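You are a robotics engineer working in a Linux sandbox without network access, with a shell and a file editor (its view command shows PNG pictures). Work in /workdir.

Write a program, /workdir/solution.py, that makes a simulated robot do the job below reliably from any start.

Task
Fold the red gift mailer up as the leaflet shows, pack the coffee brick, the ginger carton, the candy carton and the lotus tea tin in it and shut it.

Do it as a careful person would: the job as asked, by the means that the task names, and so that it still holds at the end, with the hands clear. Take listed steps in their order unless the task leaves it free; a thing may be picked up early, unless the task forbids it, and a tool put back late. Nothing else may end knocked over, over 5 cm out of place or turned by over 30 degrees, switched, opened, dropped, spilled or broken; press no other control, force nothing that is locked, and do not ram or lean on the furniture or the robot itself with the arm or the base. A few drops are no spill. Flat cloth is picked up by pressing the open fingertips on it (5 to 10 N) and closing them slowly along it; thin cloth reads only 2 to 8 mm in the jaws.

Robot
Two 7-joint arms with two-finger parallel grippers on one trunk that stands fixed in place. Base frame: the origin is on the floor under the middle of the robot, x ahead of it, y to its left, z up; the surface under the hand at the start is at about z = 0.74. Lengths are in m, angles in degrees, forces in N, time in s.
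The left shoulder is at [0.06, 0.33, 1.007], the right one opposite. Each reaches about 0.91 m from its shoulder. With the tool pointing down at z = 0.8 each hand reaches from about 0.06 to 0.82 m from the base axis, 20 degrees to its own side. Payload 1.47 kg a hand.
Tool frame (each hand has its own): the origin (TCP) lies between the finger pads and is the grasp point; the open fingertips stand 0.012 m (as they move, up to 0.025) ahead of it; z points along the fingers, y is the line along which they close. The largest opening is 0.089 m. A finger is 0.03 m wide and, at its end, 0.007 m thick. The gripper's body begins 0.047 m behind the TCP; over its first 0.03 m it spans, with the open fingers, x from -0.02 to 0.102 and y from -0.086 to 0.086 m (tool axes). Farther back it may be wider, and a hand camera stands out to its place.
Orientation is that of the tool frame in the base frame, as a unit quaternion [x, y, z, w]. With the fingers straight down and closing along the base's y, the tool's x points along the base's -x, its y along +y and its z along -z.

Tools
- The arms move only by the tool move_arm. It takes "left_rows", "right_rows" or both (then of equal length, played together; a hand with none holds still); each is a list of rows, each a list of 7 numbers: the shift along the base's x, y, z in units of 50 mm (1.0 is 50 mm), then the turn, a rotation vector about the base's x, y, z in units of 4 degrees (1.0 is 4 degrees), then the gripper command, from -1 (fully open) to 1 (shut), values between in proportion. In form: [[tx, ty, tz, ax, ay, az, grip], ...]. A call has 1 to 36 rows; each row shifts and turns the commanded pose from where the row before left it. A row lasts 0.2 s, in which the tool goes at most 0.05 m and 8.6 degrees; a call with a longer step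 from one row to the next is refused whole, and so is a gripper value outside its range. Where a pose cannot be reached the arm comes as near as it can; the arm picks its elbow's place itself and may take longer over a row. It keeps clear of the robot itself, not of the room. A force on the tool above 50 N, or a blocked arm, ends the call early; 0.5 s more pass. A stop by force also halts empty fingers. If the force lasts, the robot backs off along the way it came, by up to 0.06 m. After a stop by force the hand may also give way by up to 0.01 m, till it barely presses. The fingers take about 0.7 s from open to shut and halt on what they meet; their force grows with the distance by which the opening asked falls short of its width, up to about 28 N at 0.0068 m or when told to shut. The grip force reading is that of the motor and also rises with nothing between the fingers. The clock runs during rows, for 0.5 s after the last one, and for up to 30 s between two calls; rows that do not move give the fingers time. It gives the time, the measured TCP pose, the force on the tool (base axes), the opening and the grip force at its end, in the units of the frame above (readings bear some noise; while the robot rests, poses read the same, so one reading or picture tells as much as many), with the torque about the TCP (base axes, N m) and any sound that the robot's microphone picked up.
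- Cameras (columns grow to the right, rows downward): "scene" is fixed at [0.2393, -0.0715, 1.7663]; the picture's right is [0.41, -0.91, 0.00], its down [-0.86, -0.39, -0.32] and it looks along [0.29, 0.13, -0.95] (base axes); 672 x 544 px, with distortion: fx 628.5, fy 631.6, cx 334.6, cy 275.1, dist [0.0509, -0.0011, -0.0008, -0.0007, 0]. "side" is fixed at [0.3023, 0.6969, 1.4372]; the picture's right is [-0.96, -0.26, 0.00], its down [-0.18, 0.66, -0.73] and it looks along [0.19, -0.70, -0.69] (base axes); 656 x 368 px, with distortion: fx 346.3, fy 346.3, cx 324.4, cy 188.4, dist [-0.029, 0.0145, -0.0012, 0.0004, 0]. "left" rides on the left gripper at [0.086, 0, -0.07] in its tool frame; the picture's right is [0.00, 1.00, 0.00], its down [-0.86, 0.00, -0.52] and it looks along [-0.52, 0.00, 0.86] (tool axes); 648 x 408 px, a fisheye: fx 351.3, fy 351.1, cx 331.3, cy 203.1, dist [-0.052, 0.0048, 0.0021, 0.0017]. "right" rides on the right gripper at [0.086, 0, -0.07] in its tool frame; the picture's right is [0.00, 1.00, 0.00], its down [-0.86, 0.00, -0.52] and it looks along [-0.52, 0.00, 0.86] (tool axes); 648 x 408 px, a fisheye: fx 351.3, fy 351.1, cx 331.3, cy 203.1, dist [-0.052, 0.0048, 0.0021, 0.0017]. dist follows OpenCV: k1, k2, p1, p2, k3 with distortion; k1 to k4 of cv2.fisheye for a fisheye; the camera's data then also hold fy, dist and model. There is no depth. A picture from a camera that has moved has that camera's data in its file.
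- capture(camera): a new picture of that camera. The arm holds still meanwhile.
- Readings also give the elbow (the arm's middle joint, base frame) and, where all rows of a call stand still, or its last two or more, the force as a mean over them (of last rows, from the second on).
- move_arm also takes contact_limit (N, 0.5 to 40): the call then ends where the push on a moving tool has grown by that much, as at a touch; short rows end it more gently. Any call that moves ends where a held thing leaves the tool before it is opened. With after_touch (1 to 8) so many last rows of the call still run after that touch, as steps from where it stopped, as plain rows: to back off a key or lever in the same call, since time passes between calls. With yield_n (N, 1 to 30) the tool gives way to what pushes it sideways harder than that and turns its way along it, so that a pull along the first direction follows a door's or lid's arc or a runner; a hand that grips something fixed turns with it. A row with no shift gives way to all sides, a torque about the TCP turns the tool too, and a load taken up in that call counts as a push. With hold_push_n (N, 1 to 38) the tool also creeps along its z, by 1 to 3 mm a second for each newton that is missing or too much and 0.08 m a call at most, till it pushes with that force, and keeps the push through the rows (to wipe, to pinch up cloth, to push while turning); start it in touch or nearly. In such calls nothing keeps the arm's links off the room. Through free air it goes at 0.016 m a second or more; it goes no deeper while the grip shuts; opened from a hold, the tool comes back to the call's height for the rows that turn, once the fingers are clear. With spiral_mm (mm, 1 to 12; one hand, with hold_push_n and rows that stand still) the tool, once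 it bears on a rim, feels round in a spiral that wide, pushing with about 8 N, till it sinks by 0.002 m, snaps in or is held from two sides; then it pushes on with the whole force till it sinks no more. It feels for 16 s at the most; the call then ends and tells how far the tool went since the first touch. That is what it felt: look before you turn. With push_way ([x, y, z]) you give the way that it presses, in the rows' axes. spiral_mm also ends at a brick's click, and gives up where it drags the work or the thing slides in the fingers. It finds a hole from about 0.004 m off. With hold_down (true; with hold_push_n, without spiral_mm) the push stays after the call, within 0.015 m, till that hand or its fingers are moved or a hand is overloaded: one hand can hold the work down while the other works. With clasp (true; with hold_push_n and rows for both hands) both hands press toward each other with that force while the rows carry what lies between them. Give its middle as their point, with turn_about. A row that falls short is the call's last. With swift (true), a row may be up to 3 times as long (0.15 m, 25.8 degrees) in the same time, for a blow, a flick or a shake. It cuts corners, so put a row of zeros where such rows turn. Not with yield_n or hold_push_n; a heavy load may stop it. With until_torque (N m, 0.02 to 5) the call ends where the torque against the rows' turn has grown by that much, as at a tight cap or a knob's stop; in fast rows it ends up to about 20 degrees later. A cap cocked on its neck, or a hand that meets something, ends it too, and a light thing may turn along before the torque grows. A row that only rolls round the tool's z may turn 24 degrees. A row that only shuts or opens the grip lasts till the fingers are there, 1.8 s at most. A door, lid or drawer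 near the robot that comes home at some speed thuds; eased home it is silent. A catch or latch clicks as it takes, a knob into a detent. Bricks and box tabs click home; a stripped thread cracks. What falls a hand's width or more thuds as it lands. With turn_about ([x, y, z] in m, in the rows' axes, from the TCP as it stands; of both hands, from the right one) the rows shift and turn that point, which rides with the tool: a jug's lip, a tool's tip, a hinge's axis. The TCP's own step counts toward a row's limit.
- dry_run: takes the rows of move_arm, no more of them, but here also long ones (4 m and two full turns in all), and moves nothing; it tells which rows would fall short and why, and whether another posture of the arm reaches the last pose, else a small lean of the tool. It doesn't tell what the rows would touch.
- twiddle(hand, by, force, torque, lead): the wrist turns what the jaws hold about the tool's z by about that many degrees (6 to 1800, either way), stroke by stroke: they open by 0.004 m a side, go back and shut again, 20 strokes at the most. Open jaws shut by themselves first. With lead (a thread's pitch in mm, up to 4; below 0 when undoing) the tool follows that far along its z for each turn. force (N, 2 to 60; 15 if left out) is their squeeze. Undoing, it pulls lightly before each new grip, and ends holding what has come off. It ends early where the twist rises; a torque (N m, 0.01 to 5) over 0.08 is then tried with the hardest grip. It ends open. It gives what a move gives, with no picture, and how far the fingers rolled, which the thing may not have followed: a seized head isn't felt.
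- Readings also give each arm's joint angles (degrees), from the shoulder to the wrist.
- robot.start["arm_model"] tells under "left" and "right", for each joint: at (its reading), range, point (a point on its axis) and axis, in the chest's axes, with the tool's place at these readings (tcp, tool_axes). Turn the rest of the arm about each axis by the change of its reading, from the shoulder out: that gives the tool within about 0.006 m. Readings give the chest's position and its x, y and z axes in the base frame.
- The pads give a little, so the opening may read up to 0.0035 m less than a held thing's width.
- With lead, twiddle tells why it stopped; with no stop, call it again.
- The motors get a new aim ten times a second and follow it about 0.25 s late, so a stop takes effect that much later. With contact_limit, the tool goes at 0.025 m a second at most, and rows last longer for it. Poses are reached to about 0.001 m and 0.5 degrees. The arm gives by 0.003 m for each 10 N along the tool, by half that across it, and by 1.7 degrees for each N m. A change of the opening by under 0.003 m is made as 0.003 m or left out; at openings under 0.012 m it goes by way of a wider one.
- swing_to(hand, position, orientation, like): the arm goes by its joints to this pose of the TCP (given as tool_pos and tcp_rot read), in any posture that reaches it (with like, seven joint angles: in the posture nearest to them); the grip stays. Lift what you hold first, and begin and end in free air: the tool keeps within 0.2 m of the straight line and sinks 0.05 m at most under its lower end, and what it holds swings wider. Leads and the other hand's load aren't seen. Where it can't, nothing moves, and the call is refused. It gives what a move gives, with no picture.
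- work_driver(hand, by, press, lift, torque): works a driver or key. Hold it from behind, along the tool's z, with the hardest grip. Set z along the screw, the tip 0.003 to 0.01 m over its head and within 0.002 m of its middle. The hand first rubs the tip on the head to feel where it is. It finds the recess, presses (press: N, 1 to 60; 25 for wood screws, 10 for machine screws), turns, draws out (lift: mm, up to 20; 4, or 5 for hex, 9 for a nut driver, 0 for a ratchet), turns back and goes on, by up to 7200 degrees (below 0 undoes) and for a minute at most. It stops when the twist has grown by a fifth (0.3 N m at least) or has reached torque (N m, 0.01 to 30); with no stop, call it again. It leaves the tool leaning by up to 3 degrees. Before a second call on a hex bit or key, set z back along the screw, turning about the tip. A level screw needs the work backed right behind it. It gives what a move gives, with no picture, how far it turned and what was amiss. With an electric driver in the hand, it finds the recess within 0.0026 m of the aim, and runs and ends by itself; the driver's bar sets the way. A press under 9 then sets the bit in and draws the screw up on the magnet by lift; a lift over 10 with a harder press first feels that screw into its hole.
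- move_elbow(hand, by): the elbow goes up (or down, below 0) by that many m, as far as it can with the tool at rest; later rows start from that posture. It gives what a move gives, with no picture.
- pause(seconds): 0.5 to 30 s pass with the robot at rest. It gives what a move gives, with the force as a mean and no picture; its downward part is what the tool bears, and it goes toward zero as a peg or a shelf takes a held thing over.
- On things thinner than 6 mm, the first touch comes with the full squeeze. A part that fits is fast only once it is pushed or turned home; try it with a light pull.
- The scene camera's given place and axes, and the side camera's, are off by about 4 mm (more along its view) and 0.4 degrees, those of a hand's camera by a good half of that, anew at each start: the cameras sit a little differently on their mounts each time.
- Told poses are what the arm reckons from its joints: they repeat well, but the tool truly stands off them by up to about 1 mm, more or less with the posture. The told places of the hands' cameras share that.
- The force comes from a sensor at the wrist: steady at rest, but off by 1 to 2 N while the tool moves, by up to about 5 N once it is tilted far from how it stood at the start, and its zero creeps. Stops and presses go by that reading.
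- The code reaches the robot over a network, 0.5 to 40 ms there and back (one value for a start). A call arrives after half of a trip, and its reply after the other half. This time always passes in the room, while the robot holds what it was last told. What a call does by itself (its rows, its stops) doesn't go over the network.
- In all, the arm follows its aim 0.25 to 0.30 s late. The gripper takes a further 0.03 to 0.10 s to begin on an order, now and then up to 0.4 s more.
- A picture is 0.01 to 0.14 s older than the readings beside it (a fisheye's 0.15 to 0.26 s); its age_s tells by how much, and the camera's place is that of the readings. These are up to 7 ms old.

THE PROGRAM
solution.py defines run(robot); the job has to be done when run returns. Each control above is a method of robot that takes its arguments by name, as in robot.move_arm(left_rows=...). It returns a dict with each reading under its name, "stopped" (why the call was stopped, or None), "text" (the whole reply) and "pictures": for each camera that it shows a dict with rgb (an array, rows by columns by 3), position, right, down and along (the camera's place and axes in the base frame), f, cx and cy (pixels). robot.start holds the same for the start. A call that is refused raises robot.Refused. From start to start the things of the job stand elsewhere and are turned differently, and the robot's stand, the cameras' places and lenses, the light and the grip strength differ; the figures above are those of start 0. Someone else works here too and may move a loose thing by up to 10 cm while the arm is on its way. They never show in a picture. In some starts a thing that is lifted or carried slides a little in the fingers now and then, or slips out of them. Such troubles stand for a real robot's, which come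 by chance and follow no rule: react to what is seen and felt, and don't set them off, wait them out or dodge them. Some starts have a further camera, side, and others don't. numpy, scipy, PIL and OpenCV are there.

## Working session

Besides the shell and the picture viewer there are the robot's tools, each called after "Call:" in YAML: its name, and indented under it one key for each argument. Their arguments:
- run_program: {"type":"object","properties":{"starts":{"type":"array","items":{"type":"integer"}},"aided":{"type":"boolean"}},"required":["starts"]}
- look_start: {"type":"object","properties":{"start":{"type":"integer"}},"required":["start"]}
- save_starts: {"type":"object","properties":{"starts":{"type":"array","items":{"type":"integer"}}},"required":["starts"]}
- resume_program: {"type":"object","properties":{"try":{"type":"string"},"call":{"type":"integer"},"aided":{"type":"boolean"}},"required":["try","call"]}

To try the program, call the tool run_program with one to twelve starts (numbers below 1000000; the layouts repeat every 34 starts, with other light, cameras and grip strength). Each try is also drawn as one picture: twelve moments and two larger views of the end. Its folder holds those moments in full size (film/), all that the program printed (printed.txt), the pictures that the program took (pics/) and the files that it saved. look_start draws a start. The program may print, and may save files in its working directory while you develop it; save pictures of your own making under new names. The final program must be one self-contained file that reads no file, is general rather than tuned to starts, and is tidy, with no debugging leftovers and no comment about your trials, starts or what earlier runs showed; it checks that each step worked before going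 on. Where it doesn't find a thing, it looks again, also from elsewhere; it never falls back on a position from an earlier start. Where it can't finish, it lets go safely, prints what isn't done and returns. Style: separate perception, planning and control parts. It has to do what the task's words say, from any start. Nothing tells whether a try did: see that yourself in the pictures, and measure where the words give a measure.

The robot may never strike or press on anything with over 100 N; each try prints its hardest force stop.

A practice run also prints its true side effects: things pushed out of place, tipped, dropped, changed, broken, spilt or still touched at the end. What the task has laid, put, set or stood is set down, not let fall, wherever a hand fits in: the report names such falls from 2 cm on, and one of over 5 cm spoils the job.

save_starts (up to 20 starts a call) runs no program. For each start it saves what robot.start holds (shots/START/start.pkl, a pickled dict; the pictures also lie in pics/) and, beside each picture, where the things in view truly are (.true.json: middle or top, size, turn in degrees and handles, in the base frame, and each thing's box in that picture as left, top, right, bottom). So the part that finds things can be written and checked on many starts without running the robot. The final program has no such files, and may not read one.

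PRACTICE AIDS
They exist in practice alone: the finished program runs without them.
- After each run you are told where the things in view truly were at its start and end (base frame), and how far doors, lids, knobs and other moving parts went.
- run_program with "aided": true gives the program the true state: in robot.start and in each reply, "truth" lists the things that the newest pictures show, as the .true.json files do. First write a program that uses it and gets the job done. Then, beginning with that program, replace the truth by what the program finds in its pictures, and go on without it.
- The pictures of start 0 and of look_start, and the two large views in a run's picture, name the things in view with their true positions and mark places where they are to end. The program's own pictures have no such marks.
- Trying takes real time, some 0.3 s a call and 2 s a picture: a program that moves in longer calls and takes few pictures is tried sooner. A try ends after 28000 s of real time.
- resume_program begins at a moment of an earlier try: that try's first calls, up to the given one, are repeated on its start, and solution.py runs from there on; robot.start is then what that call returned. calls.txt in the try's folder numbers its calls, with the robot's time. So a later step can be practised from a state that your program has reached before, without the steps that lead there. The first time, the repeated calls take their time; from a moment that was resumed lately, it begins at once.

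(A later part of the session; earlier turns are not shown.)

```bash
cd /workdir && cat runs/082_start133/log.txt | grep -v '^     l' | cut -c1-200
```

```text
KEPT laid 69.0
   see mailer [481.9   5.1 -88.4] err [-1.1  0.1 -0.4]  n 298 0.99
Trouble: the blank is not where it was
[trouble] t 78.7 ([0.483, 0.005, 0.742], -88.0, 0) 
   miss left 84.2 [ 0.3  0.6 -7.4] F 0.6 ["left joints allow a turn about the tool's z of: [90.0, -320.0]"]
   see blank [481.9   5.  -88.3] err [-1.1  0.  -0.3]  n 1475 1.00
   see coffee brick [706.5 323.3 -28.7] err [-1.5  0.3 -1.7] n 97 0.74 like 0.84
   see ginger carton [730.2 447.1  -6.1] err [-1.8 -0.9 -0.1] n 86 0.78 like 1.00
   see candy carton [ 389.3 -305.1  -87.5] err [-0.7  0.9  2.5] n 124 0.61 like 1.00
   see lotus tea tin [ 705.5 -384.4    0. ] err [-2.5  1.6  0. ] n 139 0.90 like 0.99
goal [475.   0.]
   see mailer [482.    5.  -88.3] err [-1.  -0.  -0.3]  n 534 0.99
   see blank [481.6   4.9 -88.4] err [-1.4 -0.1 -0.4]  n 1469 1.00
   see coffee brick [706.9 322.9 -28.4] err [-1.1 -0.1 -1.4] n 92 0.72 like 0.77
   see ginger carton [729.4 446.2  -6.4] err [-2.6 -1.8 -0.4] n 82 0.73 like 1.00
   see candy carton [ 386.5 -304.1   90.5] err [-3.5  1.9  0.5] n 139 0.72 like 1.00
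   see lotus tea tin [ 705.3 -385.3    0. ] err [-2.7  0.7  0. ] n 132 0.87 like 0.98
KEPT laid 132.8
   see mailer [481.5   4.6 -88.5] err [-2.5  0.6 -0.5]  n 334 0.99
[ear lifted] t 160.9 ([0.484, 0.004, 0.742], -88.0, 0) rf=15
[ear pinched] t 166.0 ([0.484, 0.004, 0.742], -88.0, 0) rf=55
[wall up] t 173.2 ([0.483, 0.004, 0.741], -88.0, 0) F=64 rf=54
[handover] t 176.6 ([0.483, 0.004, 0.741], -88.0, 0) F=64 rf=54
[ear flat] t 183.6 ([0.483, 0.003, 0.742], -88.0, 0) F=87 rf=-31
[front over] t 194.6 ([0.483, -0.002, 0.742], -90.0, 0) F=139 rf=-8 lf=-7
KEPT s1 196.6
```

```bash
cd /workdir && python dev/final.py && python -m py_compile solution.py && cp solution.py old/final_v3.py && cp -r src old/src9 && grep -n "#" solution.py | grep -v "====="
```

```text
undefined set() unused {'run'}
lines 1988 longest 124
14:# Geometry
112:# The mailer's frame lies on the table under the middle of its floor, with y toward the lid.
217:# Perception
749:# Control
752:# Joint angles from which an arm stays clear of its limits; the camera's bearing is added to the last one.
926:# Planning: moving the goods
1197:# Planning: making room and laying the blank straight
1321:# Planning: folding the tray
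1733:# Planning: packing
1736:# Where the goods go on the mailer's floor, in an order that leaves the fingers room.
1821:# Planning: shutting the lid
1948:# The job
```

Call:
run_program:
  starts: [134,135,136,137,138,139,140,141,142,143,144,167]

```text
start 134: the program ran to its end; ended at 604 s after 406 calls; force stops 0; side effects: none; picture: runs/083_start134/film.png
truly, at the start (base frame, m): red gift mailer middle [0.539, -0.064, 0.741], turned -101.0 degrees; coffee brick middle [0.378, 0.238, 0.753], turned -88.0 degrees; red gift mailer inside top [0.543, -0.065, 0.743], turned -101.0 degrees; ginger carton middle [0.496, 0.24, 0.752], turned -21.0 degrees; candy carton middle [0.415, -0.36, 0.751], turned 119.0 degrees; lotus tea tin middle [0.661, -0.337, 0.753], turned 60.0 degrees; red gift mailer left front ear middle [0.477, 0.078, 0.741], turned to -0.0 degrees (shut 90.0, open 0.0); red gift mailer left wall top middle [0.572, 0.099, 0.741], turned to 0.0 degrees (shut 90.0, open 0.0); red gift mailer left inner wall middle [0.578, 0.131, 0.741], turned to 0.0 degrees (shut 90.0, open 0.0); red gift mailer left outer wall middle [0.565, 0.067, 0.741], turned to -0.0 degrees (shut 90.0, open 0.0); red gift mailer right front ear middle [0.428, -0.171, 0.741], turned to -0.0 degrees (shut 90.0, open 0.0); red gift mailer front wall middle [0.451, -0.046, 0.741], turned to 0.0 degrees (shut 90.0, open 0.0); red gift mailer right wall top middle [0.507, -0.226, 0.741], turned to 0.0 degrees (shut 90.0, open 0.0); red gift mailer right inner wall middle [0.501, -0.258, 0.741], turned to 0.0 degrees (shut 90.0, open 0.0); red gift mailer right outer wall middle [0.514, -0.194, 0.741], turned to -0.0 degrees (shut 90.0, open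 0.0); red gift mailer left back ear middle [0.651, 0.043, 0.741], turned to 0.0 degrees (shut 90.0, open 0.0)
truly, at the end (base frame, m): red gift mailer middle [0.538, 0.0, 0.741], turned -90.0 degrees; coffee brick middle [0.51, 0.035, 0.756], turned -92.0 degrees; red gift mailer inside top [0.542, 0.0, 0.743], turned -90.0 degrees; ginger carton middle [0.566, -0.038, 0.755], turned -90.0 degrees; candy carton middle [0.517, -0.048, 0.754], turned 90.0 degrees; lotus tea tin middle [0.568, 0.049, 0.756], turned 119.0 degrees; red gift mailer right wall top middle [0.538, -0.1, 0.8], turned to 92.4 degrees (shut 90.0, open 0.0); red gift mailer left wall top middle [0.538, 0.1, 0.8], turned to 90.7 degrees (shut 90.0, open 0.0); red gift mailer right front ear middle [0.504, -0.1, 0.77], turned to 89.5 degrees (shut 90.0, open 0.0); red gift mailer left front ear middle [0.504, 0.1, 0.77], turned to 89.5 degrees (shut 90.0, open 0.0); red gift mailer right outer wall middle [0.538, -0.103, 0.771], turned to 89.5 degrees (shut 90.0, open 0.0); red gift mailer right lid wing middle [0.538, -0.092, 0.776], turned to 88.9 degrees (shut 90.0, open 0.0); red gift mailer left outer wall middle [0.538, 0.104, 0.771], turned to 89.5 degrees (shut 90.0, open 0.0); red gift mailer right inner wall middle [0.538, -0.096, 0.771], turned to 86.9 degrees (shut 90.0, open 0.0); red gift mailer left lid wing middle [0.538, 0.093, 0.776], turned to 88.9 degrees (shut 90.0, open 0.0); red gift mailer left inner wall middle [0.538, 0.097, 0.771], turned to 88.6 degrees (shut 90.0, open 0.0)
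truly, parts that move: red gift mailer left front ear turns from 90 (shut) to 0 (open) degrees: -0 at the start, -7.2 to 156.6 on the way, 89.5 at the end; red gift mailer left wall top turns from 90 (shut) to 0 (open) degrees: 0 at the start, 0 to 98.2 on the way, 90.7 at the end; red gift mailer left inner wall turns from 90 (shut) to 0 (open) degrees: 0 at the start, 0 to 110.1 on the way, 88.6 at the end; red gift mailer left outer wall turns from 90 (shut) to 0 (open) degrees: -0 at the start, -0 to 90.5 on the way, 89.5 at the end; red gift mailer right front ear turns from 90 (shut) to 0 (open) degrees: -0 at the start, -29.6 to 155.6 on the way, 89.5 at the end; red gift mailer front wall turns from 90 (shut) to 0 (open) degrees: 0 at the start, -0.1 to 139.7 on the way, 89.2 at the end; red gift mailer right wall top turns from 90 (shut) to 0 (open) degrees: 0 at the start, 0 to 98.2 on the way, 92.4 at the end; red gift mailer right inner wall turns from 90 (shut) to 0 (open) degrees: 0 at the start, 0 to 110.3 on the way, 86.9 at the end
The mailer is folded, packed and shut.

start 135: the program ran to its end; ended at 608 s after 411 calls; force stops 0; side effects: none; picture: runs/083_start135/film.png
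truly, at the start (base frame, m): red gift mailer middle [0.534, 0.026, 0.741], turned 160.0 degrees; coffee brick middle [0.464, 0.255, 0.753], turned -177.0 degrees; red gift mailer inside top [0.532, 0.022, 0.743], turned 160.0 degrees; ginger carton middle [0.567, 0.392, 0.752], turned 93.0 degrees; candy carton middle [0.563, -0.299, 0.751], turned -89.0 degrees; lotus tea tin middle [0.52, -0.408, 0.753], turned -31.0 degrees; red gift mailer right front ear middle [0.445, 0.152, 0.741], turned to -0.0 degrees (shut 90.0, open 0.0); red gift mailer lid middle [0.473, -0.142, 0.741], turned to -0.0 degrees (shut 90.0, open 0.0); red gift mailer tuck flap middle [0.444, -0.222, 0.741], turned to -0.0 degrees (shut 90.0, open 0.0); red gift mailer right outer wall middle [0.409, 0.071, 0.741], turned to -0.0 degrees (shut 90.0, open 0.0); red gift mailer right wall top middle [0.378, 0.082, 0.741], turned to -0.0 degrees (shut 90.0, open 0.0); red gift mailer right lid wing middle [0.366, -0.105, 0.741], turned to 0.0 degrees (shut 90.0, open 0.0); red gift mailer right inner wall middle [0.347, 0.093, 0.741], turned to -0.0 degrees (shut 90.0, open 0.0); red gift mailer front wall middle [0.564, 0.11, 0.741], turned to 0.0 degrees (shut 90.0, open 0.0); red gift mailer back wall middle [0.503, -0.059, 0.741], turned to -0.0 degrees (shut 90.0, open 0.0); red gift mailer left lid wing middle [0.58, -0.182, 0.741], turned to 0.0 degrees (shut 90.0, open 0.0)
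truly, at the end (base frame, m): red gift mailer middle [0.538, 0.001, 0.741], turned -90.0 degrees; coffee brick middle [0.514, 0.036, 0.756], turned -90.0 degrees; red gift mailer inside top [0.542, 0.001, 0.743], turned -90.0 degrees; ginger carton middle [0.571, -0.038, 0.755], turned 89.0 degrees; candy carton middle [0.518, -0.048, 0.754], turned -91.0 degrees; lotus tea tin middle [0.569, 0.047, 0.756], turned 28.0 degrees; red gift mailer right wall top middle [0.538, -0.1, 0.8], turned to 91.2 degrees (shut 90.0, open 0.0); red gift mailer left wall top middle [0.539, 0.101, 0.8], turned to 90.9 degrees (shut 90.0, open 0.0); red gift mailer right front ear middle [0.504, -0.099, 0.77], turned to 89.5 degrees (shut 90.0, open 0.0); red gift mailer left front ear middle [0.505, 0.101, 0.77], turned to 89.5 degrees (shut 90.0, open 0.0); red gift mailer right outer wall middle [0.538, -0.103, 0.771], turned to 89.5 degrees (shut 90.0, open 0.0); red gift mailer left outer wall middle [0.539, 0.104, 0.771], turned to 89.5 degrees (shut 90.0, open 0.0); red gift mailer right lid wing middle [0.538, -0.092, 0.776], turned to 88.9 degrees (shut 90.0, open 0.0); red gift mailer left lid wing middle [0.539, 0.093, 0.776], turned to 88.9 degrees (shut 90.0, open 0.0); red gift mailer right inner wall middle [0.538, -0.096, 0.771], turned to 88.1 degrees (shut 90.0, open 0.0); red gift mailer left inner wall middle [0.539, 0.097, 0.771], turned to 88.4 degrees (shut 90.0, open 0.0)
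truly, parts that move: red gift mailer right front ear turns from 90 (shut) to 0 (open) degrees: -0 at the start, -30 to 155.1 on the way, 89.5 at the end; red gift mailer lid turns from 90 (shut) to 0 (open) degrees: -0 at the start, -28.7 to 91 on the way, 91 at the end; red gift mailer tuck flap turns from 90 (shut) to 0 (open) degrees: -0 at the start, -0 to 116.5 on the way, 88.6 at the end; red gift mailer right outer wall turns from 90 (shut) to 0 (open) degrees: -0 at the start, -0 to 90.5 on the way, 89.5 at the end; red gift mailer right wall top turns from 90 (shut) to 0 (open) degrees: -0 at the start, -0 to 98.3 on the way, 91.2 at the end; red gift mailer right lid wing turns from 90 (shut) to 0 (open) degrees: 0 at the start, 0 to 91.7 on the way, 88.9 at the end; red gift mailer right inner wall turns from 90 (shut) to 0 (open) degrees: -0 at the start, -0 to 109.9 on the way, 88.1 at the end; red gift mailer front wall turns from 90 (shut) to 0 (open) degrees: 0 at the start, 0 to 139 on the way, 89.1 at the end
The mailer is folded, packed and shut.

start 136: the program ran to its end; ended at 618 s after 409 calls; force stops 0; side effects: none; picture: runs/083_start136/film.png
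truly, at the start (base frame, m): red gift mailer middle [0.429, 0.037, 0.741], turned -93.0 degrees; coffee brick middle [0.416, 0.361, 0.753], turned -22.0 degrees; red gift mailer inside top [0.433, 0.037, 0.743], turned -93.0 degrees; ginger carton middle [0.571, 0.282, 0.752], turned -132.0 degrees; candy carton middle [0.409, -0.353, 0.751], turned 60.0 degrees; lotus tea tin middle [0.6, -0.232, 0.753], turned 126.0 degrees; red gift mailer left inner wall middle [0.438, 0.235, 0.741], turned to 0.0 degrees (shut 90.0, open 0.0); red gift mailer left wall top middle [0.437, 0.202, 0.741], turned to 0.0 degrees (shut 90.0, open 0.0); red gift mailer right inner wall middle [0.419, -0.161, 0.741], turned to 0.0 degrees (shut 90.0, open 0.0); red gift mailer left outer wall middle [0.435, 0.17, 0.741], turned to -0.0 degrees (shut 90.0, open 0.0); red gift mailer left back ear middle [0.524, 0.159, 0.741], turned to 0.0 degrees (shut 90.0, open 0.0); red gift mailer right wall top middle [0.421, -0.129, 0.741], turned to 0.0 degrees (shut 90.0, open 0.0); red gift mailer right outer wall middle [0.422, -0.096, 0.741], turned to -0.0 degrees (shut 90.0, open 0.0); red gift mailer right back ear middle [0.511, -0.094, 0.741], turned to 0.0 degrees (shut 90.0, open 0.0); red gift mailer right front ear middle [0.334, -0.086, 0.741], turned to -0.0 degrees (shut 90.0, open 0.0); red gift mailer left front ear middle [0.346, 0.168, 0.741], turned to -0.0 degrees (shut 90.0, open 0.0)
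truly, at the end (base frame, m): red gift mailer middle [0.538, -0.002, 0.741], turned -90.0 degrees; coffee brick middle [0.509, 0.034, 0.756], turned -90.0 degrees; red gift mailer inside top [0.542, -0.002, 0.743], turned -90.0 degrees; ginger carton middle [0.566, -0.041, 0.755], turned -90.0 degrees; candy carton middle [0.519, -0.049, 0.754], turned 90.0 degrees; lotus tea tin middle [0.568, 0.047, 0.756], turned 66.0 degrees; red gift mailer right wall top middle [0.538, -0.102, 0.8], turned to 91.6 degrees (shut 90.0, open 0.0); red gift mailer left wall top middle [0.538, 0.098, 0.8], turned to 90.6 degrees (shut 90.0, open 0.0); red gift mailer right front ear middle [0.504, -0.102, 0.77], turned to 89.5 degrees (shut 90.0, open 0.0); red gift mailer left front ear middle [0.504, 0.098, 0.77], turned to 89.5 degrees (shut 90.0, open 0.0); red gift mailer right outer wall middle [0.538, -0.105, 0.771], turned to 89.5 degrees (shut 90.0, open 0.0); red gift mailer left outer wall middle [0.538, 0.102, 0.771], turned to 89.5 degrees (shut 90.0, open 0.0); red gift mailer right lid wing middle [0.538, -0.094, 0.777], turned to 88.9 degrees (shut 90.0, open 0.0); red gift mailer left lid wing middle [0.538, 0.091, 0.777], turned to 88.9 degrees (shut 90.0, open 0.0); red gift mailer right inner wall middle [0.538, -0.098, 0.771], turned to 87.7 degrees (shut 90.0, open 0.0); red gift mailer left inner wall middle [0.538, 0.095, 0.771], turned to 88.7 degrees (shut 90.0, open 0.0)
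truly, parts that move: red gift mailer left inner wall turns from 90 (shut) to 0 (open) degrees: 0 at the start, 0 to 110.3 on the way, 88.7 at the end; red gift mailer left wall top turns from 90 (shut) to 0 (open) degrees: 0 at the start, 0 to 98.2 on the way, 90.6 at the end; red gift mailer right inner wall turns from 90 (shut) to 0 (open) degrees: 0 at the start, 0 to 108.9 on the way, 87.7 at the end; red gift mailer left outer wall turns from 90 (shut) to 0 (open) degrees: -0 at the start, -0.1 to 90.4 on the way, 89.5 at the end; red gift mailer left back ear turns from 90 (shut) to 0 (open) degrees: 0 at the start, -1 to 151.5 on the way, 89.5 at the end; red gift mailer right wall top turns from 90 (shut) to 0 (open) degrees: 0 at the start, 0 to 98.3 on the way, 91.6 at the end; red gift mailer right outer wall turns from 90 (shut) to 0 (open) degrees: -0 at the start, -0 to 90.5 on the way, 89.5 at the end; red gift mailer right back ear turns from 90 (shut) to 0 (open) degrees: 0 at the start, -5.5 to 154 on the way, 89.5 at the end
The mailer is folded, packed and shut.

start 137: the program ran to its end; ended at 579 s after 389 calls; force stops 0; side effects: none; picture: runs/083_start137/film.png
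truly, at the start (base frame, m): red gift mailer middle [0.556, -0.065, 0.741], turned -37.0 degrees; coffee brick middle [0.406, 0.239, 0.753], turned 61.0 degrees; red gift mailer inside top [0.559, -0.062, 0.743], turned -37.0 degrees; ginger carton middle [0.606, 0.298, 0.752], turned 139.0 degrees; candy carton middle [0.613, -0.447, 0.751], turned -74.0 degrees; lotus tea tin middle [0.499, -0.448, 0.753], turned -28.0 degrees; red gift mailer left back ear middle [0.509, 0.082, 0.741], turned to 0.0 degrees (shut 90.0, open 0.0); red gift mailer left wall top middle [0.424, 0.035, 0.741], turned to 0.0 degrees (shut 90.0, open 0.0); red gift mailer left inner wall middle [0.398, 0.055, 0.741], turned to 0.0 degrees (shut 90.0, open 0.0); red gift mailer left outer wall middle [0.45, 0.015, 0.741], turned to -0.0 degrees (shut 90.0, open 0.0); red gift mailer left lid wing middle [0.574, 0.147, 0.741], turned to 0.0 degrees (shut 90.0, open 0.0); red gift mailer left front ear middle [0.402, -0.059, 0.741], turned to -0.0 degrees (shut 90.0, open 0.0); red gift mailer front wall middle [0.502, -0.137, 0.741], turned to 0.0 degrees (shut 90.0, open 0.0); red gift mailer back wall middle [0.611, 0.007, 0.741], turned to -0.0 degrees (shut 90.0, open 0.0); red gift mailer lid middle [0.664, 0.077, 0.741], turned to -0.0 degrees (shut 90.0, open 0.0); red gift mailer right front ear middle [0.604, -0.212, 0.741], turned to -0.0 degrees (shut 90.0, open 0.0)
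truly, at the end (base frame, m): red gift mailer middle [0.536, -0.002, 0.741], turned -90.0 degrees; coffee brick middle [0.507, 0.033, 0.756], turned 90.0 degrees; red gift mailer inside top [0.54, -0.002, 0.743], turned -90.0 degrees; ginger carton middle [0.564, -0.041, 0.755], turned 90.0 degrees; candy carton middle [0.516, -0.049, 0.754], turned -90.0 degrees; red gift mailer right wall top middle [0.536, -0.102, 0.8], turned to 91.8 degrees (shut 90.0, open 0.0); red gift mailer left wall top middle [0.536, 0.099, 0.8], turned to 92.8 degrees (shut 90.0, open 0.0); red gift mailer right front ear middle [0.502, -0.102, 0.77], turned to 89.5 degrees (shut 90.0, open 0.0); red gift mailer left front ear middle [0.502, 0.099, 0.77], turned to 89.5 degrees (shut 90.0, open 0.0); red gift mailer right outer wall middle [0.536, -0.105, 0.771], turned to 89.5 degrees (shut 90.0, open 0.0); red gift mailer right lid wing middle [0.536, -0.094, 0.776], turned to 88.9 degrees (shut 90.0, open 0.0); red gift mailer left outer wall middle [0.536, 0.102, 0.771], turned to 89.5 degrees (shut 90.0, open 0.0); red gift mailer left lid wing middle [0.536, 0.091, 0.776], turned to 88.9 degrees (shut 90.0, open 0.0); red gift mailer right inner wall middle [0.536, -0.098, 0.771], turned to 87.5 degrees (shut 90.0, open 0.0); red gift mailer left inner wall middle [0.536, 0.095, 0.771], turned to 86.5 degrees (shut 90.0, open 0.0); red gift mailer right back ear middle [0.569, -0.102, 0.769], turned to 89.5 degrees (shut 90.0, open 0.0)
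truly, parts that move: red gift mailer left back ear turns from 90 (shut) to 0 (open) degrees: 0 at the start, -1.2 to 153.2 on the way, 89.5 at the end; red gift mailer left wall top turns from 90 (shut) to 0 (open) degrees: 0 at the start, 0 to 98 on the way, 92.8 at the end; red gift mailer left inner wall turns from 90 (shut) to 0 (open) degrees: 0 at the start, 0 to 109.6 on the way, 86.5 at the end; red gift mailer left outer wall turns from 90 (shut) to 0 (open) degrees: -0 at the start, -0 to 90.5 on the way, 89.5 at the end; red gift mailer left lid wing turns from 90 (shut) to 0 (open) degrees: 0 at the start, -0.6 to 91.8 on the way, 88.9 at the end; red gift mailer left front ear turns from 90 (shut) to 0 (open) degrees: -0 at the start, -6.2 to 157.2 on the way, 89.5 at the end; red gift mailer front wall turns from 90 (shut) to 0 (open) degrees: 0 at the start, 0 to 138.9 on the way, 89.2 at the end; red gift mailer back wall turns from 90 (shut) to 0 (open) degrees: -0 at the start, -0.6 to 104.3 on the way, 91.1 at the end
The mailer is folded, packed and shut.

start 138: the program ran to its end; ended at 601 s after 398 calls; force stops 0; side effects: none; picture: runs/083_start138/film.png
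truly, at the start (base frame, m): red gift mailer middle [0.421, 0.09, 0.741], turned -66.0 degrees; coffee brick middle [0.532, 0.428, 0.753], turned 90.0 degrees; red gift mailer inside top [0.425, 0.092, 0.743], turned -66.0 degrees; ginger carton middle [0.442, 0.451, 0.752], turned 115.0 degrees; candy carton middle [0.599, -0.217, 0.751], turned 87.0 degrees; lotus tea tin middle [0.512, -0.283, 0.753], turned 152.0 degrees; red gift mailer left back ear middle [0.451, 0.242, 0.741], turned to 0.0 degrees (shut 90.0, open 0.0); red gift mailer left lid wing middle [0.54, 0.267, 0.741], turned to 0.0 degrees (shut 90.0, open 0.0); red gift mailer left outer wall middle [0.368, 0.212, 0.741], turned to -0.0 degrees (shut 90.0, open 0.0); red gift mailer left wall top middle [0.355, 0.242, 0.741], turned to 0.0 degrees (shut 90.0, open 0.0); red gift mailer back wall middle [0.504, 0.127, 0.741], turned to -0.0 degrees (shut 90.0, open 0.0); red gift mailer right wall top middle [0.488, -0.061, 0.741], turned to 0.0 degrees (shut 90.0, open 0.0); red gift mailer lid middle [0.585, 0.162, 0.741], turned to -0.0 degrees (shut 90.0, open 0.0); red gift mailer right outer wall middle [0.475, -0.031, 0.741], turned to -0.0 degrees (shut 90.0, open 0.0); red gift mailer right inner wall middle [0.501, -0.091, 0.741], turned to 0.0 degrees (shut 90.0, open 0.0); red gift mailer left inner wall middle [0.341, 0.272, 0.741], turned to 0.0 degrees (shut 90.0, open 0.0)
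truly, at the end (base frame, m): red gift mailer middle [0.539, -0.002, 0.741], turned -90.0 degrees; coffee brick middle [0.514, 0.033, 0.756], turned 89.0 degrees; ginger carton middle [0.57, -0.04, 0.755], turned 90.0 degrees; candy carton middle [0.52, -0.049, 0.754], turned 90.0 degrees; lotus tea tin middle [0.57, 0.046, 0.756], turned 90.0 degrees; red gift mailer right wall top middle [0.539, -0.102, 0.8], turned to 91.9 degrees (shut 90.0, open 0.0); red gift mailer left wall top middle [0.539, 0.099, 0.8], turned to 92.8 degrees (shut 90.0, open 0.0); red gift mailer right front ear middle [0.505, -0.102, 0.77], turned to 89.5 degrees (shut 90.0, open 0.0); red gift mailer left front ear middle [0.505, 0.099, 0.77], turned to 89.5 degrees (shut 90.0, open 0.0); red gift mailer right outer wall middle [0.539, -0.105, 0.771], turned to 89.5 degrees (shut 90.0, open 0.0); red gift mailer right lid wing middle [0.539, -0.094, 0.776], turned to 88.9 degrees (shut 90.0, open 0.0); red gift mailer left outer wall middle [0.539, 0.102, 0.771], turned to 89.5 degrees (shut 90.0, open 0.0); red gift mailer left lid wing middle [0.539, 0.091, 0.776], turned to 88.9 degrees (shut 90.0, open 0.0); red gift mailer right inner wall middle [0.539, -0.098, 0.771], turned to 87.4 degrees (shut 90.0, open 0.0); red gift mailer left inner wall middle [0.539, 0.095, 0.771], turned to 86.5 degrees (shut 90.0, open 0.0); red gift mailer right back ear middle [0.572, -0.102, 0.769], turned to 89.5 degrees (shut 90.0, open 0.0)
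truly, parts that move: red gift mailer left back ear turns from 90 (shut) to 0 (open) degrees: 0 at the start, -1.1 to 153.6 on the way, 89.5 at the end; red gift mailer left lid wing turns from 90 (shut) to 0 (open) degrees: 0 at the start, -0.6 to 92.1 on the way, 88.9 at the end; red gift mailer left outer wall turns from 90 (shut) to 0 (open) degrees: -0 at the start, -0 to 90.5 on the way, 89.5 at the end; red gift mailer left wall top turns from 90 (shut) to 0 (open) degrees: 0 at the start, 0 to 98.1 on the way, 92.8 at the end; red gift mailer back wall turns from 90 (shut) to 0 (open) degrees: -0 at the start, -0.5 to 105.5 on the way, 91.2 at the end; red gift mailer right wall top turns from 90 (shut) to 0 (open) degrees: 0 at the start, 0 to 98.2 on the way, 91.9 at the end; red gift mailer lid turns from 90 (shut) to 0 (open) degrees: -0 at the start, -27.9 to 91.1 on the way, 91.1 at the end; red gift mailer right outer wall turns from 90 (shut) to 0 (open) degrees: -0 at the start, -0 to 90.5 on the way, 89.5 at the end
The mailer is folded, packed and shut.

start 139: the program ran to its end; ended at 647 s after 434 calls; force stops 0; side effects: none; picture: runs/083_start139/film.png
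truly, at the start (base frame, m): red gift mailer middle [0.539, -0.19, 0.741], turned 129.0 degrees; coffee brick middle [0.421, 0.136, 0.753], turned 49.0 degrees; red gift mailer inside top [0.536, -0.192, 0.743], turned 129.0 degrees; ginger carton middle [0.53, 0.198, 0.752], turned 96.0 degrees; candy carton middle [0.464, -0.486, 0.751], turned 3.0 degrees; lotus tea tin middle [0.558, -0.474, 0.753], turned 152.0 degrees; red gift mailer lid middle [0.4, -0.301, 0.741], turned to -0.0 degrees (shut 90.0, open 0.0); red gift mailer left lid wing middle [0.47, -0.391, 0.741], turned to 0.0 degrees (shut 90.0, open 0.0); red gift mailer back wall middle [0.469, -0.246, 0.741], turned to -0.0 degrees (shut 90.0, open 0.0); red gift mailer tuck flap middle [0.334, -0.354, 0.741], turned to -0.0 degrees (shut 90.0, open 0.0); red gift mailer left back ear middle [0.549, -0.344, 0.741], turned to 0.0 degrees (shut 90.0, open 0.0); red gift mailer right lid wing middle [0.328, -0.213, 0.741], turned to 0.0 degrees (shut 90.0, open 0.0); red gift mailer right back ear middle [0.391, -0.146, 0.741], turned to 0.0 degrees (shut 90.0, open 0.0); red gift mailer left outer wall middle [0.622, -0.294, 0.741], turned to -0.0 degrees (shut 90.0, open 0.0); red gift mailer right inner wall middle [0.415, -0.035, 0.741], turned to 0.0 degrees (shut 90.0, open 0.0); red gift mailer left wall top middle [0.643, -0.319, 0.741], turned to 0.0 degrees (shut 90.0, open 0.0)
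truly, at the end (base frame, m): red gift mailer middle [0.54, 0.001, 0.741], turned -90.0 degrees; coffee brick middle [0.512, 0.036, 0.756], turned 90.0 degrees; red gift mailer inside top [0.544, 0.001, 0.743], turned -90.0 degrees; ginger carton middle [0.572, -0.036, 0.755], turned 90.0 degrees; candy carton middle [0.519, -0.049, 0.754], turned -90.0 degrees; lotus tea tin middle [0.569, 0.048, 0.756], turned -149.0 degrees; red gift mailer right wall top middle [0.539, -0.099, 0.8], turned to 91.4 degrees (shut 90.0, open 0.0); red gift mailer left wall top middle [0.54, 0.101, 0.801], turned to 90.3 degrees (shut 90.0, open 0.0); red gift mailer right front ear middle [0.505, -0.099, 0.77], turned to 89.5 degrees (shut 90.0, open 0.0); red gift mailer left front ear middle [0.506, 0.101, 0.77], turned to 89.5 degrees (shut 90.0, open 0.0); red gift mailer right outer wall middle [0.539, -0.103, 0.771], turned to 89.5 degrees (shut 90.0, open 0.0); red gift mailer left outer wall middle [0.54, 0.104, 0.771], turned to 89.5 degrees (shut 90.0, open 0.0); red gift mailer right lid wing middle [0.539, -0.092, 0.776], turned to 88.9 degrees (shut 90.0, open 0.0); red gift mailer left lid wing middle [0.54, 0.093, 0.776], turned to 88.9 degrees (shut 90.0, open 0.0); red gift mailer right inner wall middle [0.539, -0.096, 0.771], turned to 87.9 degrees (shut 90.0, open 0.0); red gift mailer left inner wall middle [0.54, 0.097, 0.771], turned to 89.0 degrees (shut 90.0, open 0.0)
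truly, parts that move: red gift mailer lid turns from 90 (shut) to 0 (open) degrees: -0 at the start, -28.8 to 91.1 on the way, 91.1 at the end; red gift mailer left lid wing turns from 90 (shut) to 0 (open) degrees: 0 at the start, -0.4 to 92 on the way, 88.9 at the end; red gift mailer back wall turns from 90 (shut) to 0 (open) degrees: -0 at the start, -0.6 to 108 on the way, 91.2 at the end; red gift mailer tuck flap turns from 90 (shut) to 0 (open) degrees: -0 at the start, -0 to 115 on the way, 88.5 at the end; red gift mailer left back ear turns from 90 (shut) to 0 (open) degrees: 0 at the start, -0.9 to 152.4 on the way, 89.5 at the end; red gift mailer right lid wing turns from 90 (shut) to 0 (open) degrees: 0 at the start, -0.2 to 91.7 on the way, 88.9 at the end; red gift mailer right back ear turns from 90 (shut) to 0 (open) degrees: 0 at the start, -6.5 to 151.4 on the way, 89.5 at the end; red gift mailer left outer wall turns from 90 (shut) to 0 (open) degrees: -0 at the start, -0 to 90.5 on the way, 89.5 at the end
The mailer is folded, packed and shut.

start 140: the program ran to its end; ended at 583 s after 389 calls; force stops 0; side effects: none; picture: runs/083_start140/film.png
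truly, at the start (base frame, m): red gift mailer middle [0.454, -0.089, 0.741], turned -107.0 degrees; coffee brick middle [0.481, 0.263, 0.753], turned 35.0 degrees; red gift mailer inside top [0.458, -0.09, 0.743], turned -107.0 degrees; ginger carton middle [0.583, 0.235, 0.752], turned -7.0 degrees; candy carton middle [0.562, -0.453, 0.751], turned 136.0 degrees; lotus tea tin middle [0.733, -0.303, 0.753], turned -163.0 degrees; red gift mailer right outer wall middle [0.416, -0.216, 0.741], turned to -0.0 degrees (shut 90.0, open 0.0); red gift mailer right wall top middle [0.407, -0.248, 0.741], turned to 0.0 degrees (shut 90.0, open 0.0); red gift mailer right inner wall middle [0.398, -0.279, 0.741], turned to 0.0 degrees (shut 90.0, open 0.0); red gift mailer right front ear middle [0.333, -0.185, 0.741], turned to -0.0 degrees (shut 90.0, open 0.0); red gift mailer right back ear middle [0.503, -0.236, 0.741], turned to 0.0 degrees (shut 90.0, open 0.0); red gift mailer left inner wall middle [0.511, 0.101, 0.741], turned to 0.0 degrees (shut 90.0, open 0.0); red gift mailer front wall middle [0.368, -0.063, 0.741], turned to 0.0 degrees (shut 90.0, open 0.0); red gift mailer left front ear middle [0.405, 0.058, 0.741], turned to -0.0 degrees (shut 90.0, open 0.0); red gift mailer left wall top middle [0.501, 0.07, 0.741], turned to 0.0 degrees (shut 90.0, open 0.0); red gift mailer back wall middle [0.541, -0.114, 0.741], turned to -0.0 degrees (shut 90.0, open 0.0)
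truly, at the end (base frame, m): red gift mailer middle [0.539, -0.001, 0.741], turned -91.0 degrees; coffee brick middle [0.511, 0.035, 0.756], turned 89.0 degrees; red gift mailer inside top [0.543, -0.001, 0.743], turned -91.0 degrees; ginger carton middle [0.568, -0.039, 0.755], turned 89.0 degrees; candy carton middle [0.519, -0.048, 0.754], turned 89.0 degrees; lotus tea tin middle [0.57, 0.048, 0.756], turned -104.0 degrees; red gift mailer right wall top middle [0.537, -0.101, 0.8], turned to 91.8 degrees (shut 90.0, open 0.0); red gift mailer left wall top middle [0.54, 0.099, 0.8], turned to 93.0 degrees (shut 90.0, open 0.0); red gift mailer right front ear middle [0.503, -0.101, 0.77], turned to 89.5 degrees (shut 90.0, open 0.0); red gift mailer left front ear middle [0.506, 0.1, 0.77], turned to 89.5 degrees (shut 90.0, open 0.0); red gift mailer right outer wall middle [0.537, -0.104, 0.771], turned to 89.5 degrees (shut 90.0, open 0.0); red gift mailer right lid wing middle [0.538, -0.093, 0.776], turned to 88.9 degrees (shut 90.0, open 0.0); red gift mailer left outer wall middle [0.54, 0.103, 0.771], turned to 89.5 degrees (shut 90.0, open 0.0); red gift mailer left lid wing middle [0.54, 0.092, 0.776], turned to 88.9 degrees (shut 90.0, open 0.0); red gift mailer right inner wall middle [0.538, -0.097, 0.771], turned to 87.5 degrees (shut 90.0, open 0.0); red gift mailer left inner wall middle [0.54, 0.096, 0.771], turned to 86.4 degrees (shut 90.0, open 0.0)
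truly, parts that move: red gift mailer right outer wall turns from 90 (shut) to 0 (open) degrees: -0 at the start, -0 to 90.5 on the way, 89.5 at the end; red gift mailer right wall top turns from 90 (shut) to 0 (open) degrees: 0 at the start, 0 to 98.1 on the way, 91.8 at the end; red gift mailer right inner wall turns from 90 (shut) to 0 (open) degrees: 0 at the start, 0 to 110 on the way, 87.5 at the end; red gift mailer right front ear turns from 90 (shut) to 0 (open) degrees: -0 at the start, -30.2 to 155.8 on the way, 89.5 at the end; red gift mailer right back ear turns from 90 (shut) to 0 (open) degrees: 0 at the start, -6.4 to 154.2 on the way, 89.5 at the end; red gift mailer left inner wall turns from 90 (shut) to 0 (open) degrees: 0 at the start, -0.1 to 102.5 on the way, 86.4 at the end; red gift mailer front wall turns from 90 (shut) to 0 (open) degrees: 0 at the start, -0.1 to 139.4 on the way, 89.2 at the end; red gift mailer left front ear turns from 90 (shut) to 0 (open) degrees: -0 at the start, -6.7 to 158.2 on the way, 89.5 at the end
The mailer is folded, packed and shut.

start 141: the program ran to its end; ended at 569 s after 378 calls; force stops 0; side effects: none; picture: runs/083_start141/film.png
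truly, at the start (base frame, m): red gift mailer middle [0.494, -0.094, 0.741], turned -95.0 degrees; coffee brick middle [0.668, 0.174, 0.753], turned 39.0 degrees; red gift mailer inside top [0.498, -0.095, 0.743], turned -95.0 degrees; ginger carton middle [0.429, 0.201, 0.752], turned 90.0 degrees; candy carton middle [0.589, -0.404, 0.751], turned 71.0 degrees; lotus tea tin middle [0.679, -0.356, 0.753], turned -95.0 degrees; red gift mailer left inner wall middle [0.511, 0.103, 0.741], turned to 0.0 degrees (shut 90.0, open 0.0); red gift mailer left wall top middle [0.508, 0.071, 0.741], turned to 0.0 degrees (shut 90.0, open 0.0); red gift mailer left front ear middle [0.417, 0.04, 0.741], turned to -0.0 degrees (shut 90.0, open 0.0); red gift mailer left outer wall middle [0.505, 0.038, 0.741], turned to -0.0 degrees (shut 90.0, open 0.0); red gift mailer left back ear middle [0.593, 0.024, 0.741], turned to 0.0 degrees (shut 90.0, open 0.0); red gift mailer right front ear middle [0.395, -0.213, 0.741], turned to -0.0 degrees (shut 90.0, open 0.0); red gift mailer front wall middle [0.405, -0.087, 0.741], turned to 0.0 degrees (shut 90.0, open 0.0); red gift mailer right wall top middle [0.48, -0.26, 0.741], turned to 0.0 degrees (shut 90.0, open 0.0); red gift mailer right outer wall middle [0.483, -0.227, 0.741], turned to -0.0 degrees (shut 90.0, open 0.0); red gift mailer right inner wall middle [0.477, -0.292, 0.741], turned to 0.0 degrees (shut 90.0, open 0.0)
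truly, at the end (base frame, m): red gift mailer middle [0.539, -0.003, 0.741], turned -90.0 degrees; coffee brick middle [0.511, 0.032, 0.756], turned 90.0 degrees; red gift mailer inside top [0.543, -0.003, 0.743], turned -90.0 degrees; ginger carton middle [0.568, -0.042, 0.755], turned 90.0 degrees; candy carton middle [0.52, -0.052, 0.754], turned 90.0 degrees; lotus tea tin middle [0.569, 0.045, 0.756], turned -36.0 degrees; red gift mailer left wall top middle [0.539, 0.098, 0.801], turned to 89.9 degrees (shut 90.0, open 0.0); red gift mailer right wall top middle [0.539, -0.103, 0.8], turned to 90.9 degrees (shut 90.0, open 0.0); red gift mailer left front ear middle [0.505, 0.097, 0.77], turned to 89.5 degrees (shut 90.0, open 0.0); red gift mailer right front ear middle [0.505, -0.103, 0.77], turned to 89.5 degrees (shut 90.0, open 0.0); red gift mailer left outer wall middle [0.539, 0.101, 0.771], turned to 89.5 degrees (shut 90.0, open 0.0); red gift mailer right outer wall middle [0.539, -0.106, 0.771], turned to 89.5 degrees (shut 90.0, open 0.0); red gift mailer left lid wing middle [0.539, 0.09, 0.776], turned to 88.9 degrees (shut 90.0, open 0.0); red gift mailer right lid wing middle [0.539, -0.095, 0.776], turned to 88.9 degrees (shut 90.0, open 0.0); red gift mailer left inner wall middle [0.539, 0.094, 0.772], turned to 89.4 degrees (shut 90.0, open 0.0); red gift mailer right inner wall middle [0.539, -0.099, 0.771], turned to 88.4 degrees (shut 90.0, open 0.0)
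truly, parts that move: red gift mailer left inner wall turns from 90 (shut) to 0 (open) degrees: 0 at the start, 0 to 110 on the way, 89.4 at the end; red gift mailer left wall top turns from 90 (shut) to 0 (open) degrees: 0 at the start, 0 to 98.2 on the way, 89.9 at the end; red gift mailer left front ear turns from 90 (shut) to 0 (open) degrees: -0 at the start, -6.7 to 158.6 on the way, 89.5 at the end; red gift mailer left outer wall turns from 90 (shut) to 0 (open) degrees: -0 at the start, -0.5 to 90.4 on the way, 89.5 at the end; red gift mailer left back ear turns from 90 (shut) to 0 (open) degrees: 0 at the start, -1.1 to 154 on the way, 89.5 at the end; red gift mailer right front ear turns from 90 (shut) to 0 (open) degrees: -0 at the start, -29.3 to 155.1 on the way, 89.5 at the end; red gift mailer front wall turns from 90 (shut) to 0 (open) degrees: 0 at the start, 0 to 139.2 on the way, 89.2 at the end; red gift mailer right wall top turns from 90 (shut) to 0 (open) degrees: 0 at the start, 0 to 98.2 on the way, 90.9 at the end
The mailer is folded, packed and shut.

start 142: the program ran to its end; ended at 627 s after 420 calls; force stops 0; side effects: none; picture: runs/083_start142/film.png
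truly, at the start (base frame, m): red gift mailer middle [0.584, 0.02, 0.741], turned 122.0 degrees; coffee brick middle [0.533, 0.373, 0.753], turned -77.0 degrees; red gift mailer inside top [0.58, 0.018, 0.743], turned 122.0 degrees; ginger carton middle [0.716, 0.316, 0.752], turned -34.0 degrees; candy carton middle [0.568, -0.348, 0.751], turned -76.0 degrees; lotus tea tin middle [0.661, -0.423, 0.753], turned 138.0 degrees; red gift mailer left lid wing middle [0.491, -0.171, 0.741], turned to 0.0 degrees (shut 90.0, open 0.0); red gift mailer lid middle [0.432, -0.074, 0.741], turned to -0.0 degrees (shut 90.0, open 0.0); red gift mailer tuck flap middle [0.36, -0.119, 0.741], turned to -0.0 degrees (shut 90.0, open 0.0); red gift mailer left back ear middle [0.575, -0.135, 0.741], turned to 0.0 degrees (shut 90.0, open 0.0); red gift mailer back wall middle [0.507, -0.028, 0.741], turned to -0.0 degrees (shut 90.0, open 0.0); red gift mailer right inner wall middle [0.479, 0.188, 0.741], turned to 0.0 degrees (shut 90.0, open 0.0); red gift mailer right wall top middle [0.496, 0.161, 0.741], turned to 0.0 degrees (shut 90.0, open 0.0); red gift mailer right lid wing middle [0.371, 0.022, 0.741], turned to 0.0 degrees (shut 90.0, open 0.0); red gift mailer right outer wall middle [0.514, 0.133, 0.741], turned to -0.0 degrees (shut 90.0, open 0.0); red gift mailer right back ear middle [0.441, 0.081, 0.741], turned to 0.0 degrees (shut 90.0, open 0.0)
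truly, at the end (base frame, m): red gift mailer middle [0.538, -0.002, 0.741], turned -90.0 degrees; coffee brick middle [0.51, 0.032, 0.756], turned -90.0 degrees; red gift mailer inside top [0.542, -0.002, 0.743], turned -90.0 degrees; ginger carton middle [0.571, -0.041, 0.755], turned -91.0 degrees; candy carton middle [0.518, -0.051, 0.754], turned -91.0 degrees; lotus tea tin middle [0.568, 0.045, 0.756], turned -162.0 degrees; red gift mailer right wall top middle [0.538, -0.102, 0.801], turned to 89.8 degrees (shut 90.0, open 0.0); red gift mailer left wall top middle [0.538, 0.099, 0.8], turned to 91.0 degrees (shut 90.0, open 0.0); red gift mailer right front ear middle [0.504, -0.102, 0.77], turned to 89.5 degrees (shut 90.0, open 0.0); red gift mailer left front ear middle [0.504, 0.099, 0.77], turned to 89.5 degrees (shut 90.0, open 0.0); red gift mailer right outer wall middle [0.538, -0.105, 0.771], turned to 89.5 degrees (shut 90.0, open 0.0); red gift mailer left outer wall middle [0.538, 0.102, 0.771], turned to 89.5 degrees (shut 90.0, open 0.0); red gift mailer right lid wing middle [0.538, -0.094, 0.776], turned to 88.9 degrees (shut 90.0, open 0.0); red gift mailer left lid wing middle [0.538, 0.091, 0.776], turned to 88.9 degrees (shut 90.0, open 0.0); red gift mailer right inner wall middle [0.538, -0.098, 0.772], turned to 89.5 degrees (shut 90.0, open 0.0); red gift mailer left inner wall middle [0.538, 0.095, 0.771], turned to 88.4 degrees (shut 90.0, open 0.0)
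truly, parts that move: red gift mailer left lid wing turns from 90 (shut) to 0 (open) degrees: 0 at the start, -0.3 to 92.2 on the way, 88.9 at the end; red gift mailer lid turns from 90 (shut) to 0 (open) degrees: -0 at the start, -28.5 to 91.1 on the way, 91.1 at the end; red gift mailer tuck flap turns from 90 (shut) to 0 (open) degrees: -0 at the start, -0.1 to 116.9 on the way, 88.4 at the end; red gift mailer left back ear turns from 90 (shut) to 0 (open) degrees: 0 at the start, -0.9 to 155.7 on the way, 89.5 at the end; red gift mailer back wall turns from 90 (shut) to 0 (open) degrees: -0 at the start, -0.5 to 108.2 on the way, 91.1 at the end; red gift mailer right inner wall turns from 90 (shut) to 0 (open) degrees: 0 at the start, 0 to 110 on the way, 89.5 at the end; red gift mailer right wall top turns from 90 (shut) to 0 (open) degrees: 0 at the start, 0 to 98.2 on the way, 89.8 at the end; red gift mailer right lid wing turns from 90 (shut) to 0 (open) degrees: 0 at the start, -0.3 to 92.9 on the way, 88.9 at the end
The mailer is folded, packed and shut.

start 143: the program ran to its end; ended at 643 s after 420 calls; force stops 0; side effects: none; picture: runs/083_start143/film.png
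truly, at the start (base frame, m): red gift mailer middle [0.567, -0.007, 0.741], turned -70.0 degrees; coffee brick middle [0.785, 0.269, 0.753], turned 36.0 degrees; red gift mailer inside top [0.571, -0.006, 0.743], turned -70.0 degrees; ginger carton middle [0.66, 0.332, 0.752], turned -46.0 degrees; candy carton middle [0.513, -0.334, 0.751], turned -48.0 degrees; lotus tea tin middle [0.808, -0.222, 0.753], turned 106.0 degrees; red gift mailer left inner wall middle [0.498, 0.178, 0.741], turned to 0.0 degrees (shut 90.0, open 0.0); red gift mailer left wall top middle [0.509, 0.148, 0.741], turned to 0.0 degrees (shut 90.0, open 0.0); red gift mailer right front ear middle [0.528, -0.157, 0.741], turned to -0.0 degrees (shut 90.0, open 0.0); red gift mailer left outer wall middle [0.521, 0.117, 0.741], turned to -0.0 degrees (shut 90.0, open 0.0); red gift mailer left front ear middle [0.44, 0.081, 0.741], turned to -0.0 degrees (shut 90.0, open 0.0); red gift mailer left back ear middle [0.606, 0.143, 0.741], turned to 0.0 degrees (shut 90.0, open 0.0); red gift mailer right inner wall middle [0.636, -0.193, 0.741], turned to 0.0 degrees (shut 90.0, open 0.0); red gift mailer right wall top middle [0.625, -0.163, 0.741], turned to 0.0 degrees (shut 90.0, open 0.0); red gift mailer right outer wall middle [0.614, -0.132, 0.741], turned to -0.0 degrees (shut 90.0, open 0.0); red gift mailer front wall middle [0.483, -0.039, 0.741], turned to 0.0 degrees (shut 90.0, open 0.0)
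truly, at the end (base frame, m): red gift mailer middle [0.54, 0.001, 0.741], turned -91.0 degrees; coffee brick middle [0.511, 0.035, 0.756], turned 90.0 degrees; red gift mailer inside top [0.544, 0.001, 0.743], turned -91.0 degrees; ginger carton middle [0.569, -0.039, 0.755], turned -90.0 degrees; candy carton middle [0.521, -0.049, 0.754], turned -91.0 degrees; lotus tea tin middle [0.571, 0.048, 0.756], turned -166.0 degrees; red gift mailer right wall top middle [0.539, -0.1, 0.8], turned to 91.4 degrees (shut 90.0, open 0.0); red gift mailer left wall top middle [0.541, 0.101, 0.8], turned to 92.6 degrees (shut 90.0, open 0.0); red gift mailer right front ear middle [0.505, -0.099, 0.77], turned to 89.5 degrees (shut 90.0, open 0.0); red gift mailer left front ear middle [0.507, 0.101, 0.77], turned to 89.5 degrees (shut 90.0, open 0.0); red gift mailer right outer wall middle [0.539, -0.103, 0.771], turned to 89.5 degrees (shut 90.0, open 0.0); red gift mailer left outer wall middle [0.541, 0.104, 0.771], turned to 89.5 degrees (shut 90.0, open 0.0); red gift mailer right lid wing middle [0.539, -0.092, 0.776], turned to 88.9 degrees (shut 90.0, open 0.0); red gift mailer left lid wing middle [0.541, 0.093, 0.776], turned to 88.9 degrees (shut 90.0, open 0.0); red gift mailer right inner wall middle [0.539, -0.096, 0.771], turned to 87.9 degrees (shut 90.0, open 0.0); red gift mailer left inner wall middle [0.541, 0.097, 0.771], turned to 86.7 degrees (shut 90.0, open 0.0)
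truly, parts that move: red gift mailer left inner wall turns from 90 (shut) to 0 (open) degrees: 0 at the start, 0 to 109.5 on the way, 86.7 at the end; red gift mailer left wall top turns from 90 (shut) to 0 (open) degrees: 0 at the start, 0 to 98.1 on the way, 92.6 at the end; red gift mailer right front ear turns from 90 (shut) to 0 (open) degrees: -0 at the start, -29 to 155.8 on the way, 89.5 at the end; red gift mailer left outer wall turns from 90 (shut) to 0 (open) degrees: -0 at the start, -0 to 90.5 on the way, 89.5 at the end; red gift mailer left front ear turns from 90 (shut) to 0 (open) degrees: -0 at the start, -6.5 to 158.6 on the way, 89.5 at the end; red gift mailer left back ear turns from 90 (shut) to 0 (open) degrees: 0 at the start, -1 to 153.7 on the way, 89.5 at the end; red gift mailer right inner wall turns from 90 (shut) to 0 (open) degrees: 0 at the start, 0 to 110 on the way, 87.9 at the end; red gift mailer right wall top turns from 90 (shut) to 0 (open) degrees: 0 at the start, 0 to 98.1 on the way, 91.4 at the end
The ginger carton slipped out of the fingers.
The mailer is folded, packed and shut.

start 144: the program ran to its end; ended at 576 s after 376 calls; force stops 0; side effects: none; picture: runs/083_start144/film.png
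truly, at the start (base frame, m): red gift mailer middle [0.435, -0.037, 0.741], turned -74.0 degrees; coffee brick middle [0.538, 0.24, 0.753], turned 75.0 degrees; red gift mailer inside top [0.439, -0.036, 0.743], turned -74.0 degrees; ginger carton middle [0.362, 0.327, 0.752], turned 137.0 degrees; candy carton middle [0.393, -0.432, 0.751], turned -28.0 degrees; lotus tea tin middle [0.554, -0.464, 0.753], turned 123.0 degrees; red gift mailer left back ear middle [0.486, 0.109, 0.741], turned to 0.0 degrees (shut 90.0, open 0.0); red gift mailer left lid wing middle [0.577, 0.121, 0.741], turned to 0.0 degrees (shut 90.0, open 0.0); red gift mailer left outer wall middle [0.399, 0.091, 0.741], turned to -0.0 degrees (shut 90.0, open 0.0); red gift mailer back wall middle [0.522, -0.013, 0.741], turned to -0.0 degrees (shut 90.0, open 0.0); red gift mailer left wall top middle [0.39, 0.122, 0.741], turned to 0.0 degrees (shut 90.0, open 0.0); red gift mailer right inner wall middle [0.49, -0.228, 0.741], turned to 0.0 degrees (shut 90.0, open 0.0); red gift mailer lid middle [0.607, 0.012, 0.741], turned to -0.0 degrees (shut 90.0, open 0.0); red gift mailer left inner wall middle [0.381, 0.153, 0.741], turned to 0.0 degrees (shut 90.0, open 0.0); red gift mailer right wall top middle [0.481, -0.197, 0.741], turned to 0.0 degrees (shut 90.0, open 0.0); red gift mailer right outer wall middle [0.472, -0.165, 0.741], turned to -0.0 degrees (shut 90.0, open 0.0)
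truly, at the end (base frame, m): red gift mailer middle [0.538, 0.002, 0.741], turned -90.0 degrees; coffee brick middle [0.511, 0.037, 0.756], turned 91.0 degrees; red gift mailer inside top [0.542, 0.002, 0.743], turned -90.0 degrees; ginger carton middle [0.57, -0.036, 0.755], turned 90.0 degrees; candy carton middle [0.519, -0.047, 0.754], turned -90.0 degrees; lotus tea tin middle [0.568, 0.051, 0.756], turned -177.0 degrees; red gift mailer left wall top middle [0.537, 0.102, 0.801], turned to 88.4 degrees (shut 90.0, open 0.0); red gift mailer right wall top middle [0.538, -0.098, 0.801], turned to 90.2 degrees (shut 90.0, open 0.0); red gift mailer right front ear middle [0.504, -0.098, 0.77], turned to 89.5 degrees (shut 90.0, open 0.0); red gift mailer left front ear middle [0.503, 0.102, 0.77], turned to 89.5 degrees (shut 90.0, open 0.0); red gift mailer right outer wall middle [0.538, -0.101, 0.771], turned to 89.5 degrees (shut 90.0, open 0.0); red gift mailer left outer wall middle [0.537, 0.106, 0.771], turned to 89.5 degrees (shut 90.0, open 0.0); red gift mailer right lid wing middle [0.538, -0.09, 0.776], turned to 88.9 degrees (shut 90.0, open 0.0); red gift mailer left lid wing middle [0.537, 0.094, 0.776], turned to 88.9 degrees (shut 90.0, open 0.0); red gift mailer left inner wall middle [0.537, 0.098, 0.772], turned to 90.9 degrees (shut 90.0, open 0.0); red gift mailer right inner wall middle [0.538, -0.094, 0.771], turned to 89.2 degrees (shut 90.0, open 0.0)
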